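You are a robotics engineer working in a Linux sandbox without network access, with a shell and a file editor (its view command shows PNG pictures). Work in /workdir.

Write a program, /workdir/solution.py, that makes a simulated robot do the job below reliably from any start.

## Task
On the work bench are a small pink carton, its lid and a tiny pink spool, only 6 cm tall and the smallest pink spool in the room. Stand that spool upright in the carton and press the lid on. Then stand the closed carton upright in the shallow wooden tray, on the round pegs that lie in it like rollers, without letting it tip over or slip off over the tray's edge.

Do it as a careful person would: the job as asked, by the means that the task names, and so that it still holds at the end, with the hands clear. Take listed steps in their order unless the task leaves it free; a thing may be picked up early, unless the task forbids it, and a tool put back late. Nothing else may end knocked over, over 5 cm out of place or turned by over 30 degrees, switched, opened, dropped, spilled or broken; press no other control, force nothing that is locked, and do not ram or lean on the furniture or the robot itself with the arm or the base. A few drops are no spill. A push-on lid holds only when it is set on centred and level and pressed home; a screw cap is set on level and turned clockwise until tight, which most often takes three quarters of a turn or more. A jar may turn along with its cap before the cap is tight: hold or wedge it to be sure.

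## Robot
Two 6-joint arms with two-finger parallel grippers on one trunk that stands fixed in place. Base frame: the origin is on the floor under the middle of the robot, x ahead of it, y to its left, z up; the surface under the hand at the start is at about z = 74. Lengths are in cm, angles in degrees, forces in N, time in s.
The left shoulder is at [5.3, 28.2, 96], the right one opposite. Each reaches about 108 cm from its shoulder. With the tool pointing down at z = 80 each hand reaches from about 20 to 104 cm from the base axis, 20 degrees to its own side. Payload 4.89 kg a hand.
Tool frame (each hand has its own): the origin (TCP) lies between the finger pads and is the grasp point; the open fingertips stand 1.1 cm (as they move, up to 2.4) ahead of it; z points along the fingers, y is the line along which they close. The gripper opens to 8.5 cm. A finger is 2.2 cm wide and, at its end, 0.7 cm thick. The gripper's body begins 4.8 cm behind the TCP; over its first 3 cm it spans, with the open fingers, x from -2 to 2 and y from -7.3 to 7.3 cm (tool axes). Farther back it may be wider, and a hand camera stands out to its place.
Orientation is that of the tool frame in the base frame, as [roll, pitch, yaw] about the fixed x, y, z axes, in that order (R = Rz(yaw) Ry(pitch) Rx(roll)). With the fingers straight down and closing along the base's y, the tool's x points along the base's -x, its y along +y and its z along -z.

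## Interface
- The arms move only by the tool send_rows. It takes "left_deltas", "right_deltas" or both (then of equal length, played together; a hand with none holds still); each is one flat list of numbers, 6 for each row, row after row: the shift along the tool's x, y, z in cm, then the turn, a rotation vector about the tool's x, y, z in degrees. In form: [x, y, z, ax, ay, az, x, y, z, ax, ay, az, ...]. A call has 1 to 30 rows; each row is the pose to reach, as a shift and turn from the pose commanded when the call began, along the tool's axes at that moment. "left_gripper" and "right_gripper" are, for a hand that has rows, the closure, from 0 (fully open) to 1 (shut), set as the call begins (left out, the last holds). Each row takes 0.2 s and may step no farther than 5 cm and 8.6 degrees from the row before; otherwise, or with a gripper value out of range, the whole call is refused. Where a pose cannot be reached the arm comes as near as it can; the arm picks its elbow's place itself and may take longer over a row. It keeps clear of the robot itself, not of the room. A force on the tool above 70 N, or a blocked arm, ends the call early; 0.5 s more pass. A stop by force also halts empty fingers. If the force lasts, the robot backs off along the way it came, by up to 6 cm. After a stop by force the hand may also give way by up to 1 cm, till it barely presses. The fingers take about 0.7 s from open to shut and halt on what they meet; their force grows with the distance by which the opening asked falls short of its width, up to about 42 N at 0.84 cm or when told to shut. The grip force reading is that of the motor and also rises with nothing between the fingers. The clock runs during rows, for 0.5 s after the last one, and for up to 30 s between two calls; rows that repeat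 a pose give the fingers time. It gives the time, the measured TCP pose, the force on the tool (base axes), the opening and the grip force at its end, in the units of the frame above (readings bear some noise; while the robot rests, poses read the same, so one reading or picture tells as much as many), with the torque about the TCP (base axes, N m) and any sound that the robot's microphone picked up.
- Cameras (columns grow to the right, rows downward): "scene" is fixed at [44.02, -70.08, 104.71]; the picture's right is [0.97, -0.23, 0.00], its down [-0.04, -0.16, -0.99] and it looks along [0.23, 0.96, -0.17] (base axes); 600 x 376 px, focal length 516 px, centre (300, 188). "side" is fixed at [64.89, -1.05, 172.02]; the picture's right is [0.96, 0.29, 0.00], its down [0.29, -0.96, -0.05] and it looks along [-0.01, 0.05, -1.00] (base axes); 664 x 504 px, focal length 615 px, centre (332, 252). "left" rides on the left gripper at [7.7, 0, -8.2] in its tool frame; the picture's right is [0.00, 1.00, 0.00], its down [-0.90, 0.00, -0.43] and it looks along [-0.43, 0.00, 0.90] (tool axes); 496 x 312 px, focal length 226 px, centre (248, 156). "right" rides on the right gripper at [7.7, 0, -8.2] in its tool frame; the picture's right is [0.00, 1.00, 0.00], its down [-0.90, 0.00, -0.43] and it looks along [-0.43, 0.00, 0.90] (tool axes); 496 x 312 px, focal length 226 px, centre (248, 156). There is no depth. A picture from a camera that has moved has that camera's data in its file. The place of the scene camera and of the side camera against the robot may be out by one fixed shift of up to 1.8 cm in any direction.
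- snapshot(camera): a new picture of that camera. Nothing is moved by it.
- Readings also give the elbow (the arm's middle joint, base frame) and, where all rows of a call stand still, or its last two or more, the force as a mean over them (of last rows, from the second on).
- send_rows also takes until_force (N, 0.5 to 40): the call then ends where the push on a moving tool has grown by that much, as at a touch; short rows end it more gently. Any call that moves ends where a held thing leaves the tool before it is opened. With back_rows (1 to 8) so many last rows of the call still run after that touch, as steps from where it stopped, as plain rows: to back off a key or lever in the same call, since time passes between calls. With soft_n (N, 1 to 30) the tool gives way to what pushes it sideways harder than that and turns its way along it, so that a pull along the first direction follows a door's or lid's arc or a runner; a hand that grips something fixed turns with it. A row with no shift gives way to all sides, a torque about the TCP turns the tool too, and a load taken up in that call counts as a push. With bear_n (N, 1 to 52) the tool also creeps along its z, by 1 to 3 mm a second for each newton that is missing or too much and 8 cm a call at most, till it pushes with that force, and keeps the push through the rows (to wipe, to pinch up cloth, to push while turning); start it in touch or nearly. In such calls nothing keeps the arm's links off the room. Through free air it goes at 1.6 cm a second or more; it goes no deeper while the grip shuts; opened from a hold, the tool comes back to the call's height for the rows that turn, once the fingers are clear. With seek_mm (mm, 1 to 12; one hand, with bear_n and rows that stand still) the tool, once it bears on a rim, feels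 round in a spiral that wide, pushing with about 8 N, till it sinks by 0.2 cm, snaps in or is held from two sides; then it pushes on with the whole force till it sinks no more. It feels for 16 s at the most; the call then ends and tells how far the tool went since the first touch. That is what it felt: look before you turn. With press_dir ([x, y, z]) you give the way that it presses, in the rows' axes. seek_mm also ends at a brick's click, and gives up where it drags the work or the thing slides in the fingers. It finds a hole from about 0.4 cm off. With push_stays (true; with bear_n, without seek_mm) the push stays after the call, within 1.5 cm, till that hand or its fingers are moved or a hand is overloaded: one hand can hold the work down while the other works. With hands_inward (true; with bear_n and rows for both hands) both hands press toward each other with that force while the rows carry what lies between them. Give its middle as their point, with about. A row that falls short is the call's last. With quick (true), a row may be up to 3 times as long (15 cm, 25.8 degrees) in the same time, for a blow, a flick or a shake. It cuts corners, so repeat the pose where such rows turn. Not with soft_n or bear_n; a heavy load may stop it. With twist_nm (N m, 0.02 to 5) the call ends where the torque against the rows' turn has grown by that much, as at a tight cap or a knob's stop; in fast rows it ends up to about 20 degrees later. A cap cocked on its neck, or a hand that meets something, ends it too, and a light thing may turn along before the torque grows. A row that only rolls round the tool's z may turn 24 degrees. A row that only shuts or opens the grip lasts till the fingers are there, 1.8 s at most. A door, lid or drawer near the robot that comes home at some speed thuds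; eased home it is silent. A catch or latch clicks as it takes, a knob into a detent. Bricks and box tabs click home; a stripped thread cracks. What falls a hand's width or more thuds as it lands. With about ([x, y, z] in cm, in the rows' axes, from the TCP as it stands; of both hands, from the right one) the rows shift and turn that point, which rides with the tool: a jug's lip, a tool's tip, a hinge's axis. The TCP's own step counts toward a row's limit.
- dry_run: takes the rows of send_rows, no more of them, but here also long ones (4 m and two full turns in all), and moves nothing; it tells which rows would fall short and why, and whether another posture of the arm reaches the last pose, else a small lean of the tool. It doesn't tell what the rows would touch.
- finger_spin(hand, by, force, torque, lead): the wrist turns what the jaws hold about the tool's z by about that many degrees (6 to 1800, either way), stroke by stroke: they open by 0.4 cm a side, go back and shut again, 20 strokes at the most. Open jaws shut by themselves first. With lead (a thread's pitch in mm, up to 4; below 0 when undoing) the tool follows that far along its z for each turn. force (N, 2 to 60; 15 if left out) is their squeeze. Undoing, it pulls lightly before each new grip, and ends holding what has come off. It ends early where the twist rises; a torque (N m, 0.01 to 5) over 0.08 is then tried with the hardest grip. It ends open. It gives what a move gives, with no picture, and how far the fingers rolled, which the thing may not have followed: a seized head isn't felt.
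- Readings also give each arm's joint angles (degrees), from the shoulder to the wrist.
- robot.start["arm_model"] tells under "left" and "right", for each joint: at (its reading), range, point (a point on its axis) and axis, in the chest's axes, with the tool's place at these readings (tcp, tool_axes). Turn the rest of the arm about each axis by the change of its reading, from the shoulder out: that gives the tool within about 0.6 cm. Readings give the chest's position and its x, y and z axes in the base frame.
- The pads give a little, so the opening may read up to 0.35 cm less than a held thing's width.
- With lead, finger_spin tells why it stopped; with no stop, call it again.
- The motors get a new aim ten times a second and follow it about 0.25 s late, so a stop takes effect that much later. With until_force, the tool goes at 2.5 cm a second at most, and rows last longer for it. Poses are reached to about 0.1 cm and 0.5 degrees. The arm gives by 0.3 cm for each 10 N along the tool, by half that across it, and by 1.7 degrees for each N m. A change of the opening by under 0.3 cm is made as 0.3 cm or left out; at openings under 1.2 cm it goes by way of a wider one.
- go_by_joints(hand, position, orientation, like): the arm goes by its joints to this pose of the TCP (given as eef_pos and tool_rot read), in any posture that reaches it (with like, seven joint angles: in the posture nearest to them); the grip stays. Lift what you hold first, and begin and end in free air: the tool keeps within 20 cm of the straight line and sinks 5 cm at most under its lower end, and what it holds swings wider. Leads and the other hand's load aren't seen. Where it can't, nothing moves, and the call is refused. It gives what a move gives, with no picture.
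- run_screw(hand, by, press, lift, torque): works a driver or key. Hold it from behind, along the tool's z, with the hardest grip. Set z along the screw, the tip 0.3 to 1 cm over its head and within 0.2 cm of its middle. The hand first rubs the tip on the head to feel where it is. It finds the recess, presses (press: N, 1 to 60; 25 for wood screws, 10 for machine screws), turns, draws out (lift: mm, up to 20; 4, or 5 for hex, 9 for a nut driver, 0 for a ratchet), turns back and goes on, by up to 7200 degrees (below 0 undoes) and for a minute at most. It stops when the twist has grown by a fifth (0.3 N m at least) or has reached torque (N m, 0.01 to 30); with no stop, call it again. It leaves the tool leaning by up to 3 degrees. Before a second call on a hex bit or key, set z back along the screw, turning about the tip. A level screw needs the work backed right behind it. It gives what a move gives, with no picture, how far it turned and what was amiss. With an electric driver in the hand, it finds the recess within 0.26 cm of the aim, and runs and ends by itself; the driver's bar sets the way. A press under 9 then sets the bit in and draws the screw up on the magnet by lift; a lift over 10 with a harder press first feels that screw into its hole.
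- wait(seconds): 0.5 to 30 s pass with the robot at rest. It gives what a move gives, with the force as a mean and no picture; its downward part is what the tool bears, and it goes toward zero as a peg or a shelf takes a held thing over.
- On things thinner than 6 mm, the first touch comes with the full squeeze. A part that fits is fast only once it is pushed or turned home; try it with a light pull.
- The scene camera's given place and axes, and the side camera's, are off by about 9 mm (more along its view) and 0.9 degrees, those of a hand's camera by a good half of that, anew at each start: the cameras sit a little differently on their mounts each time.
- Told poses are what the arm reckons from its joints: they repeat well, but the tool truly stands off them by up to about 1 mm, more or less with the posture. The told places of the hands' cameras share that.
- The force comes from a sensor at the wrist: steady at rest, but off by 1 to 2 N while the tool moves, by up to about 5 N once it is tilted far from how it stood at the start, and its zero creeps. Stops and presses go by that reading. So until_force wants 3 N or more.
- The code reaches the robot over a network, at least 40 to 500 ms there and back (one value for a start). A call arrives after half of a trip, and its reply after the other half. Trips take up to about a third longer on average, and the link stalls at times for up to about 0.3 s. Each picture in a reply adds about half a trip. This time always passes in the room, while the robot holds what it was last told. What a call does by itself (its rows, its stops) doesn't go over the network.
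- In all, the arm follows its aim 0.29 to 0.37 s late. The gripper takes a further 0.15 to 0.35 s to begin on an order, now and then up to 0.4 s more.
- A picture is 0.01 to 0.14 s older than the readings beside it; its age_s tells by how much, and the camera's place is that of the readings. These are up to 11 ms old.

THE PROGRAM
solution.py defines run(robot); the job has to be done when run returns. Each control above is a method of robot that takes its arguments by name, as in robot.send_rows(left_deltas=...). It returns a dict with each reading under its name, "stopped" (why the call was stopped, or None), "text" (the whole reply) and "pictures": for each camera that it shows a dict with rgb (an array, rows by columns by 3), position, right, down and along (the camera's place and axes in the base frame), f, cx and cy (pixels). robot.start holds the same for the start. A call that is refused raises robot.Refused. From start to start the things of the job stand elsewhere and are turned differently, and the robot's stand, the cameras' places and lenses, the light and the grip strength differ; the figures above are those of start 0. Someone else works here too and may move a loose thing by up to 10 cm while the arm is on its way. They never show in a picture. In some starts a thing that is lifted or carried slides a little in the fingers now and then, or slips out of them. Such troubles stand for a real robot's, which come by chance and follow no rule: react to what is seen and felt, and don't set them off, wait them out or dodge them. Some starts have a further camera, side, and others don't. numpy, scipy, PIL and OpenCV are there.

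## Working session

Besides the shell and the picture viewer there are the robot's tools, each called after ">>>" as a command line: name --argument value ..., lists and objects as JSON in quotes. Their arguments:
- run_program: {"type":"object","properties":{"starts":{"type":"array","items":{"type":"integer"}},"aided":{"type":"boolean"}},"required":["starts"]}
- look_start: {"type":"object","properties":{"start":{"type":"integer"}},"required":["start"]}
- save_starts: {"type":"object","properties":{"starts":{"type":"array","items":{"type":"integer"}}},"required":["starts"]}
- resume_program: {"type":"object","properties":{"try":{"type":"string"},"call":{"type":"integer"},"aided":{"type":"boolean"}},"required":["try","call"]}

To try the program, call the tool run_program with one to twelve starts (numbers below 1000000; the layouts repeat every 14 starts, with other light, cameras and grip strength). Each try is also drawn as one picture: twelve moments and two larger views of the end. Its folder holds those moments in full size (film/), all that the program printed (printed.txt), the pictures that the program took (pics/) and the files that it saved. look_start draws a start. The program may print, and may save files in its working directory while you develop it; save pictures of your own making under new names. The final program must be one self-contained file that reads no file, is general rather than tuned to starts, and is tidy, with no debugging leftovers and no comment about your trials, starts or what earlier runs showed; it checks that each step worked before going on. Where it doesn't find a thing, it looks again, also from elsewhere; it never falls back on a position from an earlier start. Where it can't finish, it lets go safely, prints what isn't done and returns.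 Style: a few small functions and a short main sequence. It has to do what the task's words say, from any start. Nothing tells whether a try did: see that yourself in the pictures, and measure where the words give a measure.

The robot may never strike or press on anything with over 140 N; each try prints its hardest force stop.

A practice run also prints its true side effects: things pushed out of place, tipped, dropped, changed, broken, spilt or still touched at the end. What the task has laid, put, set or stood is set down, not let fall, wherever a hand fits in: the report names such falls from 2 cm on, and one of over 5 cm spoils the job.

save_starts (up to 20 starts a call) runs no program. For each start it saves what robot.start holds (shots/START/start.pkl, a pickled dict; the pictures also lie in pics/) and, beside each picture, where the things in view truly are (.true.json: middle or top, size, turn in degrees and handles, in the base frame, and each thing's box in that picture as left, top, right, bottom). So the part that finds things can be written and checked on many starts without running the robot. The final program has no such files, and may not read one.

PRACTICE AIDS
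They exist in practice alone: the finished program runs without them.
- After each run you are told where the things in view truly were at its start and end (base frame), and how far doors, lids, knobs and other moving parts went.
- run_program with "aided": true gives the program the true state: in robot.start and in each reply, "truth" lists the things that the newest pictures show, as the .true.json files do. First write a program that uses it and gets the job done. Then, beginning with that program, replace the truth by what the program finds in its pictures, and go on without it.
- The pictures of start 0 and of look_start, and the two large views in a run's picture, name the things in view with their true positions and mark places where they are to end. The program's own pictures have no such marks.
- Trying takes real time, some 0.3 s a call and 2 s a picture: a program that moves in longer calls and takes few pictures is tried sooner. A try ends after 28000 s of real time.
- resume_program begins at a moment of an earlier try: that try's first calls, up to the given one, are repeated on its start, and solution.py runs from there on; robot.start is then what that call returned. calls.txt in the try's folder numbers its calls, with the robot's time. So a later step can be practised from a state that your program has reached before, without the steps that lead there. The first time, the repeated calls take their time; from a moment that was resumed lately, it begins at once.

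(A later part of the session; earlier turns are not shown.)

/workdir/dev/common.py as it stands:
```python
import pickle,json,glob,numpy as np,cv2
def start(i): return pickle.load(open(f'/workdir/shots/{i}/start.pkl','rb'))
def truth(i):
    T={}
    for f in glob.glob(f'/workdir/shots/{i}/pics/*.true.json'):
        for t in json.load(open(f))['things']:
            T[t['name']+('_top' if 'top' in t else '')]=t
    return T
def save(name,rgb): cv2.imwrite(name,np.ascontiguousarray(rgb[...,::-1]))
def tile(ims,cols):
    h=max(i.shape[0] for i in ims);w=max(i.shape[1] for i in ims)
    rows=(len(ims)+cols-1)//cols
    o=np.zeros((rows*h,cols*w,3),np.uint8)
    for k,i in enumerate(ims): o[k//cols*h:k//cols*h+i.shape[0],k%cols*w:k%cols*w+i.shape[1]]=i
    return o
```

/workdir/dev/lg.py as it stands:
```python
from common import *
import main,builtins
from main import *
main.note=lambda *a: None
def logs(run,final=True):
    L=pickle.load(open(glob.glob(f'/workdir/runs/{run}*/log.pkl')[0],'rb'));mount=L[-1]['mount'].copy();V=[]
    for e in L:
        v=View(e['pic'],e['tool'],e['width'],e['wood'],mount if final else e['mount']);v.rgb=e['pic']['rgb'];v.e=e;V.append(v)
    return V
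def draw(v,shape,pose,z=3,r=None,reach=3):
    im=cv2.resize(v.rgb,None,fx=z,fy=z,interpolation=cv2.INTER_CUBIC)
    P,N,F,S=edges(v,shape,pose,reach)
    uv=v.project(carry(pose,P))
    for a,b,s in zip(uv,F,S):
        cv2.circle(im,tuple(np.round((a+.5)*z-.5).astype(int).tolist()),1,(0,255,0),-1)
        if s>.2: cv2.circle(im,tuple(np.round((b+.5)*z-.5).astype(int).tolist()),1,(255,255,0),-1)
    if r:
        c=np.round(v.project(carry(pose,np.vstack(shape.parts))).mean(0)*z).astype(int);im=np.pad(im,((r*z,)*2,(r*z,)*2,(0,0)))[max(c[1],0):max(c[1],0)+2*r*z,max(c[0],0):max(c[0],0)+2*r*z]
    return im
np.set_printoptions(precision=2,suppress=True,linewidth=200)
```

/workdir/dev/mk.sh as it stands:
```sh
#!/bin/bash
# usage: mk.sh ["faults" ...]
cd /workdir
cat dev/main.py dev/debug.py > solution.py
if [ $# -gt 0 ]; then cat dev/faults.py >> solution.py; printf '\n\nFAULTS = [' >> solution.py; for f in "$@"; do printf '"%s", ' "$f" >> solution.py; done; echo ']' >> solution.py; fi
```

>>> run_program --starts '[58,61,62,63,64]'

```text
start 58: the program ran to its end; ended at 209 s after 119 calls; force stops 0; side effects: none; picture: runs/023_start58/film.png
truly, at the start (base frame, cm): yarn spool middle [58.6, 19.0, 76.8], turned 103.0 degrees; label box top [53.4, -12.5, 74.4], turned 169.0 degrees; label box middle [53.4, -12.5, 77.4], turned 169.0 degrees; peg tray top [86.5, 17.5, 74.5], turned -90.0 degrees; box lid middle [65.0, -13.0, 74.6], turned -90.0 degrees; start ring middle [77.8, 28.7, 74.3], turned -90.0 degrees; old warp slip middle [81.5, -22.5, 74.0], its own corners [[78.3, -15.9, 74.0], [77.2, -28.5, 74.0], [84.7, -29.2, 74.0], [85.8, -16.5, 74.0]], 100% lying open; pencil middle [85.0, -31.5, 74.4], turned -2.0 degrees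; spare peg middle [86.5, 20.3, 75.3], turned -90.0 degrees; zero key middle [84.2, 6.9, 77.5], slid to -0.0 (shut 0.0, open 0.4); spare peg middle [86.5, 17.3, 75.3], turned -90.0 degrees; warp card middle [81.0, -8.0, 74.0], turned -86.0 degrees; peg tray middle [86.5, 17.5, 75.4], turned -90.0 degrees
truly, at the end (base frame, cm): yarn spool middle [86.3, 18.6, 79.3], turned 104.0 degrees; label box top [86.4, 18.6, 76.4], turned 180.0 degrees; label box middle [86.4, 18.6, 79.4], turned 180.0 degrees; peg tray top [86.5, 17.5, 74.5], turned -90.0 degrees; box lid middle [86.4, 18.6, 82.4], turned -180.0 degrees; zero key middle [84.2, 6.9, 77.5], slid to -0.0 (shut 0.0, open 0.4); count key middle [84.2, 3.5, 77.5], slid to -0.0 (shut 0.0, open 0.4); spare peg middle [86.5, 14.3, 75.3], turned -90.0 degrees; spare peg middle [86.5, 17.3, 75.3], turned -90.0 degrees; peg tray middle [86.5, 17.5, 75.4], turned -90.0 degrees; spare peg middle [86.5, 20.3, 75.3], turned -90.0 degrees; end counter middle [83.0, 5.0, 75.7], turned -90.0 degrees; warp cone middle [105.0, 22.0, 82.0], turned -90.0 degrees; start ring middle [77.8, 28.7, 74.3], turned -90.0 degrees; warp card middle [81.0, -8.0, 74.0], turned -86.0 degrees; yarn cone middle [117.0, 7.5, 81.0], turned -90.0 degrees
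truly, parts that move: zero key slides from 0 (shut) to 4 (open) mm: -0 at the start, -0 to -0 on the way, -0 at the end; count key slides from 0 (shut) to 4 (open) mm: -0 at the start, -0 to -0 on the way, -0 at the end; tool drawer slides from 0 (shut) to 300 (open) mm: 0 at the start, 0 to 0 on the way, 0 at the end; shuttle drawer slides from 0 (shut) to 300 (open) mm: 0 at the start, 0 to 0 on the way, 0 at the end
FAULTS 
Done.

start 61: the program ran to its end; ended at 165 s after 121 calls; force stops 0; side effects: none; picture: runs/023_start61/film.png
truly, at the start (base frame, cm): yarn spool middle [62.9, 36.6, 76.8], turned 18.0 degrees; label box top [74.9, 3.6, 74.4], turned -74.0 degrees; label box middle [74.9, 3.6, 77.4], turned -74.0 degrees; peg tray top [86.5, 17.5, 74.5], turned -90.0 degrees; box lid middle [65.0, -13.0, 74.6], turned -90.0 degrees; start ring middle [77.8, 28.7, 74.3], turned -90.0 degrees; warp card middle [81.0, -8.0, 74.0], turned -86.0 degrees; old warp slip middle [81.5, -22.5, 74.0], its own corners [[78.3, -15.9, 74.0], [77.2, -28.5, 74.0], [84.7, -29.2, 74.0], [85.8, -16.5, 74.0]], 100% lying open; shuttle drawer middle [68.6, 30.7, 62.6], slid to 0.0 (shut 0.0, open 30.0); spare peg middle [86.5, 20.3, 75.3], turned -90.0 degrees; count key middle [84.2, 3.5, 77.5], slid to -0.0 (shut 0.0, open 0.4); spare peg middle [86.5, 17.3, 75.3], turned -90.0 degrees; peg tray middle [86.5, 17.5, 75.4], turned -90.0 degrees; end counter middle [83.0, 5.0, 75.7], turned -90.0 degrees; spare peg middle [86.5, 14.3, 75.3], turned -90.0 degrees; zero key middle [84.2, 6.9, 77.5], slid to -0.0 (shut 0.0, open 0.4)
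truly, at the end (base frame, cm): yarn spool middle [86.3, 18.6, 79.3], turned -159.0 degrees; label box top [86.3, 18.5, 76.4], turned 180.0 degrees; label box middle [86.3, 18.5, 79.4], turned 180.0 degrees; peg tray top [86.5, 17.5, 74.5], turned -90.0 degrees; box lid middle [86.3, 18.5, 82.4], turned 180.0 degrees; zero key middle [84.2, 6.9, 77.5], slid to -0.0 (shut 0.0, open 0.4); count key middle [84.2, 3.5, 77.5], slid to -0.0 (shut 0.0, open 0.4); spare peg middle [86.5, 14.3, 75.3], turned -90.0 degrees; spare peg middle [86.5, 17.3, 75.3], turned -90.0 degrees; peg tray middle [86.5, 17.5, 75.4], turned -90.0 degrees; spare peg middle [86.5, 20.3, 75.3], turned -90.0 degrees; end counter middle [83.0, 5.0, 75.7], turned -90.0 degrees; warp cone middle [105.0, 22.0, 82.0], turned -90.0 degrees; start ring middle [77.8, 28.7, 74.3], turned -90.0 degrees; warp card middle [81.0, -8.0, 74.0], turned -86.0 degrees; yarn cone middle [117.0, 7.5, 81.0], turned -90.0 degrees
truly, parts that move: shuttle drawer slides from 0 (shut) to 300 (open) mm: 0 at the start, 0 to 0 on the way, 0 at the end; count key slides from 0 (shut) to 4 (open) mm: -0 at the start, -0 to -0 on the way, -0 at the end; zero key slides from 0 (shut) to 4 (open) mm: -0 at the start, -0 to -0 on the way, -0 at the end; tool drawer slides from 0 (shut) to 300 (open) mm: 0 at the start, 0 to 0 on the way, 0 at the end
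FAULTS 
Done.

start 62: the program ran to its end; ended at 170 s after 118 calls; force stops 0; side effects: none; picture: runs/023_start62/film.png
truly, at the start (base frame, cm): yarn spool middle [62.6, 32.6, 76.8], turned 73.0 degrees; label box top [75.3, 6.3, 74.4], turned -4.0 degrees; label box middle [75.3, 6.3, 77.4], turned -4.0 degrees; peg tray top [86.5, 17.5, 74.5], turned -90.0 degrees; box lid middle [65.0, -13.0, 74.6], turned -90.0 degrees; old warp slip middle [81.5, -22.5, 74.0], its own corners [[78.3, -15.9, 74.0], [77.2, -28.5, 74.0], [84.7, -29.2, 74.0], [85.8, -16.5, 74.0]], 100% lying open; warp card middle [81.0, -8.0, 74.0], turned -86.0 degrees; start ring middle [77.8, 28.7, 74.3], turned -90.0 degrees; pencil middle [85.0, -31.5, 74.4], turned -2.0 degrees; count key middle [84.2, 3.5, 77.5], slid to -0.0 (shut 0.0, open 0.4); end counter middle [83.0, 5.0, 75.7], turned -90.0 degrees; zero key middle [84.2, 6.9, 77.5], slid to -0.0 (shut 0.0, open 0.4); spare peg middle [86.5, 20.3, 75.3], turned -90.0 degrees; warp yarn middle [91.9, 46.5, 74.2]; spare peg middle [86.5, 17.3, 75.3], turned -90.0 degrees; peg tray middle [86.5, 17.5, 75.4], turned -90.0 degrees
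truly, at the end (base frame, cm): yarn spool middle [86.4, 18.6, 79.3], turned 72.0 degrees; label box top [86.4, 18.7, 76.4], turned 0.0 degrees; label box middle [86.4, 18.7, 79.4], turned 0.0 degrees; peg tray top [86.5, 17.5, 74.5], turned -90.0 degrees; box lid middle [86.4, 18.7, 82.4], turned 180.0 degrees; zero key middle [84.2, 6.9, 77.5], slid to -0.0 (shut 0.0, open 0.4); count key middle [84.2, 3.5, 77.5], slid to -0.0 (shut 0.0, open 0.4); spare peg middle [86.5, 14.3, 75.3], turned -90.0 degrees; spare peg middle [86.5, 17.3, 75.3], turned -90.0 degrees; peg tray middle [86.5, 17.5, 75.4], turned -90.0 degrees; spare peg middle [86.5, 20.3, 75.3], turned -90.0 degrees; end counter middle [83.0, 5.0, 75.7], turned -90.0 degrees; warp cone middle [105.0, 22.0, 82.0], turned -90.0 degrees; start ring middle [77.8, 28.7, 74.3], turned -90.0 degrees; warp card middle [81.0, -8.0, 74.0], turned -86.0 degrees; yarn cone middle [117.0, 7.5, 81.0], turned -90.0 degrees
truly, parts that move: count key slides from 0 (shut) to 4 (open) mm: -0 at the start, -0 to -0 on the way, -0 at the end; zero key slides from 0 (shut) to 4 (open) mm: -0 at the start, -0 to -0 on the way, -0 at the end
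FAULTS 
Done.

start 63: the program ran to its end; ended at 202 s after 119 calls; force stops 0; side effects: none; picture: runs/023_start63/film.png
truly, at the start (base frame, cm): yarn spool middle [57.1, 5.5, 76.8], turned 172.0 degrees; label box top [48.9, -9.8, 74.4], turned -26.0 degrees; label box middle [48.9, -9.8, 77.4], turned -26.0 degrees; peg tray top [81.5, 17.5, 74.5], turned -90.0 degrees; start ring middle [72.8, 28.7, 74.3], turned -90.0 degrees; pencil middle [80.0, -31.5, 74.4], turned -2.0 degrees; woven sample middle [82.7, -45.2, 74.1], its own corners [[72.1, -34.4, 74.2], [72.6, -56.1, 74.1], [92.6, -55.7, 74.1], [92.1, -34.0, 74.1]], 100% lying open; spare peg middle [81.5, 20.3, 75.3], turned -90.0 degrees; spare peg middle [81.5, 17.3, 75.3], turned -90.0 degrees; zero key middle [79.2, 6.9, 77.5], slid to -0.0 (shut 0.0, open 0.4); peg tray middle [81.5, 17.5, 75.4], turned -90.0 degrees; spare peg middle [81.5, 14.3, 75.3], turned -90.0 degrees; old warp slip middle [76.5, -22.5, 74.0], its own corners [[73.3, -15.9, 74.0], [72.2, -28.5, 74.0], [79.7, -29.2, 74.0], [80.8, -16.5, 74.0]], 100% lying open; end counter middle [78.0, 5.0, 75.7], turned -90.0 degrees; count key middle [79.2, 3.5, 77.5], slid to -0.0 (shut 0.0, open 0.4); box lid middle [60.0, -13.0, 74.6], turned -90.0 degrees
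truly, at the end (base frame, cm): yarn spool middle [81.2, 18.6, 79.3], turned -13.0 degrees; label box top [81.3, 18.6, 76.4], turned 179.0 degrees; label box middle [81.3, 18.6, 79.4], turned 179.0 degrees; peg tray top [81.5, 17.5, 74.5], turned -90.0 degrees; box lid middle [81.3, 18.6, 82.4], turned 180.0 degrees; zero key middle [79.2, 6.9, 77.5], slid to -0.0 (shut 0.0, open 0.4); count key middle [79.2, 3.5, 77.5], slid to -0.0 (shut 0.0, open 0.4); spare peg middle [81.5, 14.3, 75.3], turned -90.0 degrees; spare peg middle [81.5, 17.3, 75.3], turned -90.0 degrees; peg tray middle [81.5, 17.5, 75.4], turned -90.0 degrees; spare peg middle [81.5, 20.3, 75.3], turned -90.0 degrees; end counter middle [78.0, 5.0, 75.7], turned -90.0 degrees; warp cone middle [100.0, 22.0, 82.0], turned -90.0 degrees; start ring middle [72.8, 28.7, 74.3], turned -90.0 degrees; warp card middle [76.0, -8.0, 74.0], turned -86.0 degrees; yarn cone middle [112.0, 7.5, 81.0], turned -90.0 degrees
truly, parts that move: zero key slides from 0 (shut) to 4 (open) mm: -0 at the start, -0 to -0 on the way, -0 at the end; count key slides from 0 (shut) to 4 (open) mm: -0 at the start, -0 to -0 on the way, -0 at the end; shuttle drawer slides from 0 (shut) to 300 (open) mm: 0 at the start, 0 to 0 on the way, 0 at the end; tool drawer slides from 0 (shut) to 300 (open) mm: 0 at the start, 0 to 0 on the way, 0 at the end
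FAULTS 
Done.

start 64: the program ran to its end; ended at 240 s after 171 calls; force stops 0; side effects: none; picture: runs/023_start64/film.png
truly, at the start (base frame, cm): yarn spool middle [64.8, 20.0, 76.8], turned -39.0 degrees; label box top [53.0, -24.2, 74.4], turned -59.0 degrees; label box middle [53.0, -24.2, 77.4], turned -59.0 degrees; peg tray top [86.5, 12.5, 74.5], turned -90.0 degrees; pencil middle [85.0, -36.5, 74.4], turned -2.0 degrees; old warp slip middle [81.5, -27.5, 74.0], its own corners [[78.3, -20.9, 74.0], [77.2, -33.5, 74.0], [84.7, -34.2, 74.0], [85.8, -21.5, 74.0]], 100% lying open; box lid middle [65.0, -18.0, 74.6], turned -90.0 degrees; start ring middle [77.8, 23.7, 74.3], turned -90.0 degrees; woven sample middle [87.7, -50.2, 74.1], its own corners [[77.1, -39.4, 74.2], [77.6, -61.1, 74.1], [97.6, -60.7, 74.1], [97.1, -39.0, 74.1]], 100% lying open; zero key middle [84.2, 1.9, 77.5], slid to -0.0 (shut 0.0, open 0.4); spare peg middle [86.5, 15.3, 75.3], turned -90.0 degrees; spare peg middle [86.5, 12.3, 75.3], turned -90.0 degrees; spare peg middle [86.5, 9.3, 75.3], turned -90.0 degrees; count key middle [84.2, -1.5, 77.5], slid to -0.0 (shut 0.0, open 0.4); peg tray middle [86.5, 12.5, 75.4], turned -90.0 degrees; end counter middle [83.0, 0.0, 75.7], turned -90.0 degrees
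truly, at the end (base frame, cm): yarn spool middle [86.3, 13.7, 79.3], turned 143.0 degrees; label box top [86.3, 13.7, 76.4], turned 180.0 degrees; label box middle [86.3, 13.7, 79.4], turned 180.0 degrees; peg tray top [86.5, 12.5, 74.5], turned -90.0 degrees; box lid middle [86.3, 13.7, 82.4], turned 180.0 degrees; zero key middle [84.2, 1.9, 77.5], slid to -0.0 (shut 0.0, open 0.4); count key middle [84.2, -1.5, 77.5], slid to -0.0 (shut 0.0, open 0.4); spare peg middle [86.5, 9.3, 75.3], turned -90.0 degrees; spare peg middle [86.5, 12.3, 75.3], turned -90.0 degrees; peg tray middle [86.5, 12.5, 75.4], turned -90.0 degrees; spare peg middle [86.5, 15.3, 75.3], turned -90.0 degrees; end counter middle [83.0, 0.0, 75.7], turned -90.0 degrees; warp cone middle [105.0, 17.0, 82.0], turned -90.0 degrees; start ring middle [77.8, 23.7, 74.3], turned -90.0 degrees; warp card middle [81.0, -13.0, 74.0], turned -86.0 degrees; yarn cone middle [117.0, 2.5, 81.0], turned -90.0 degrees
truly, parts that move: zero key slides from 0 (shut) to 4 (open) mm: -0 at the start, -0 to -0 on the way, -0 at the end; count key slides from 0 (shut) to 4 (open) mm: -0 at the start, -0 to -0 on the way, -0 at the end; shuttle drawer slides from 0 (shut) to 300 (open) mm: 0 at the start, 0 to 0 on the way, 0 at the end; tool drawer slides from 0 (shut) to 300 (open) mm: 0 at the start, 0 to 0 on the way, 0 at the end
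FAULTS ghost:spool ghost:lid
stand_spool: the carton is no longer under the spool
close_carton: the carton is no longer under the lid
Done.
```

```bash
cd /workdir; grep "^filled" runs/023*/notes.txt; cp dev/main.py dev/good_023.py; cat > /tmp/t.py <<'E'
import sys,re; sys.path.insert(0,'/workdir/dev')
from lg import *
ims=[]
for s in (58,61,62):
    V=logs(f'023_start{s}')
    v=[v for v in V if v.e['held']=='spool'][-1]; ims.append(v.rgb)
save('/tmp/a.png',tile(ims,3))
E
python3 /tmp/t.py
```

```text
runs/023_start58/notes.txt:filled carton 0.73
runs/023_start61/notes.txt:filled carton 0.94
runs/023_start62/notes.txt:filled carton 0.94
runs/023_start63/notes.txt:filled carton 0.96
runs/023_start64/notes.txt:filled carton 0.05
runs/023_start64/notes.txt:filled carton 0.94
```

View /tmp/a.png

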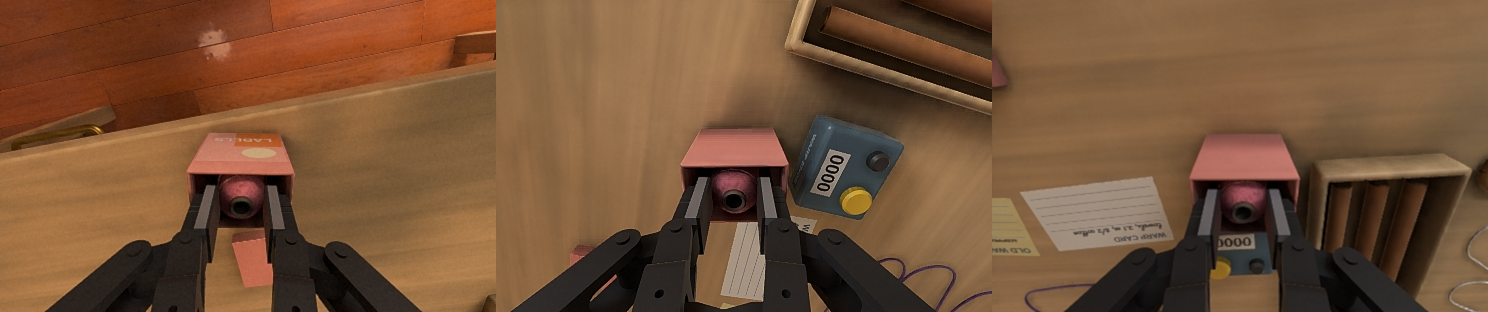

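```bash
cd /workdir; dev/mk.sh
```

```text
(no output)
```

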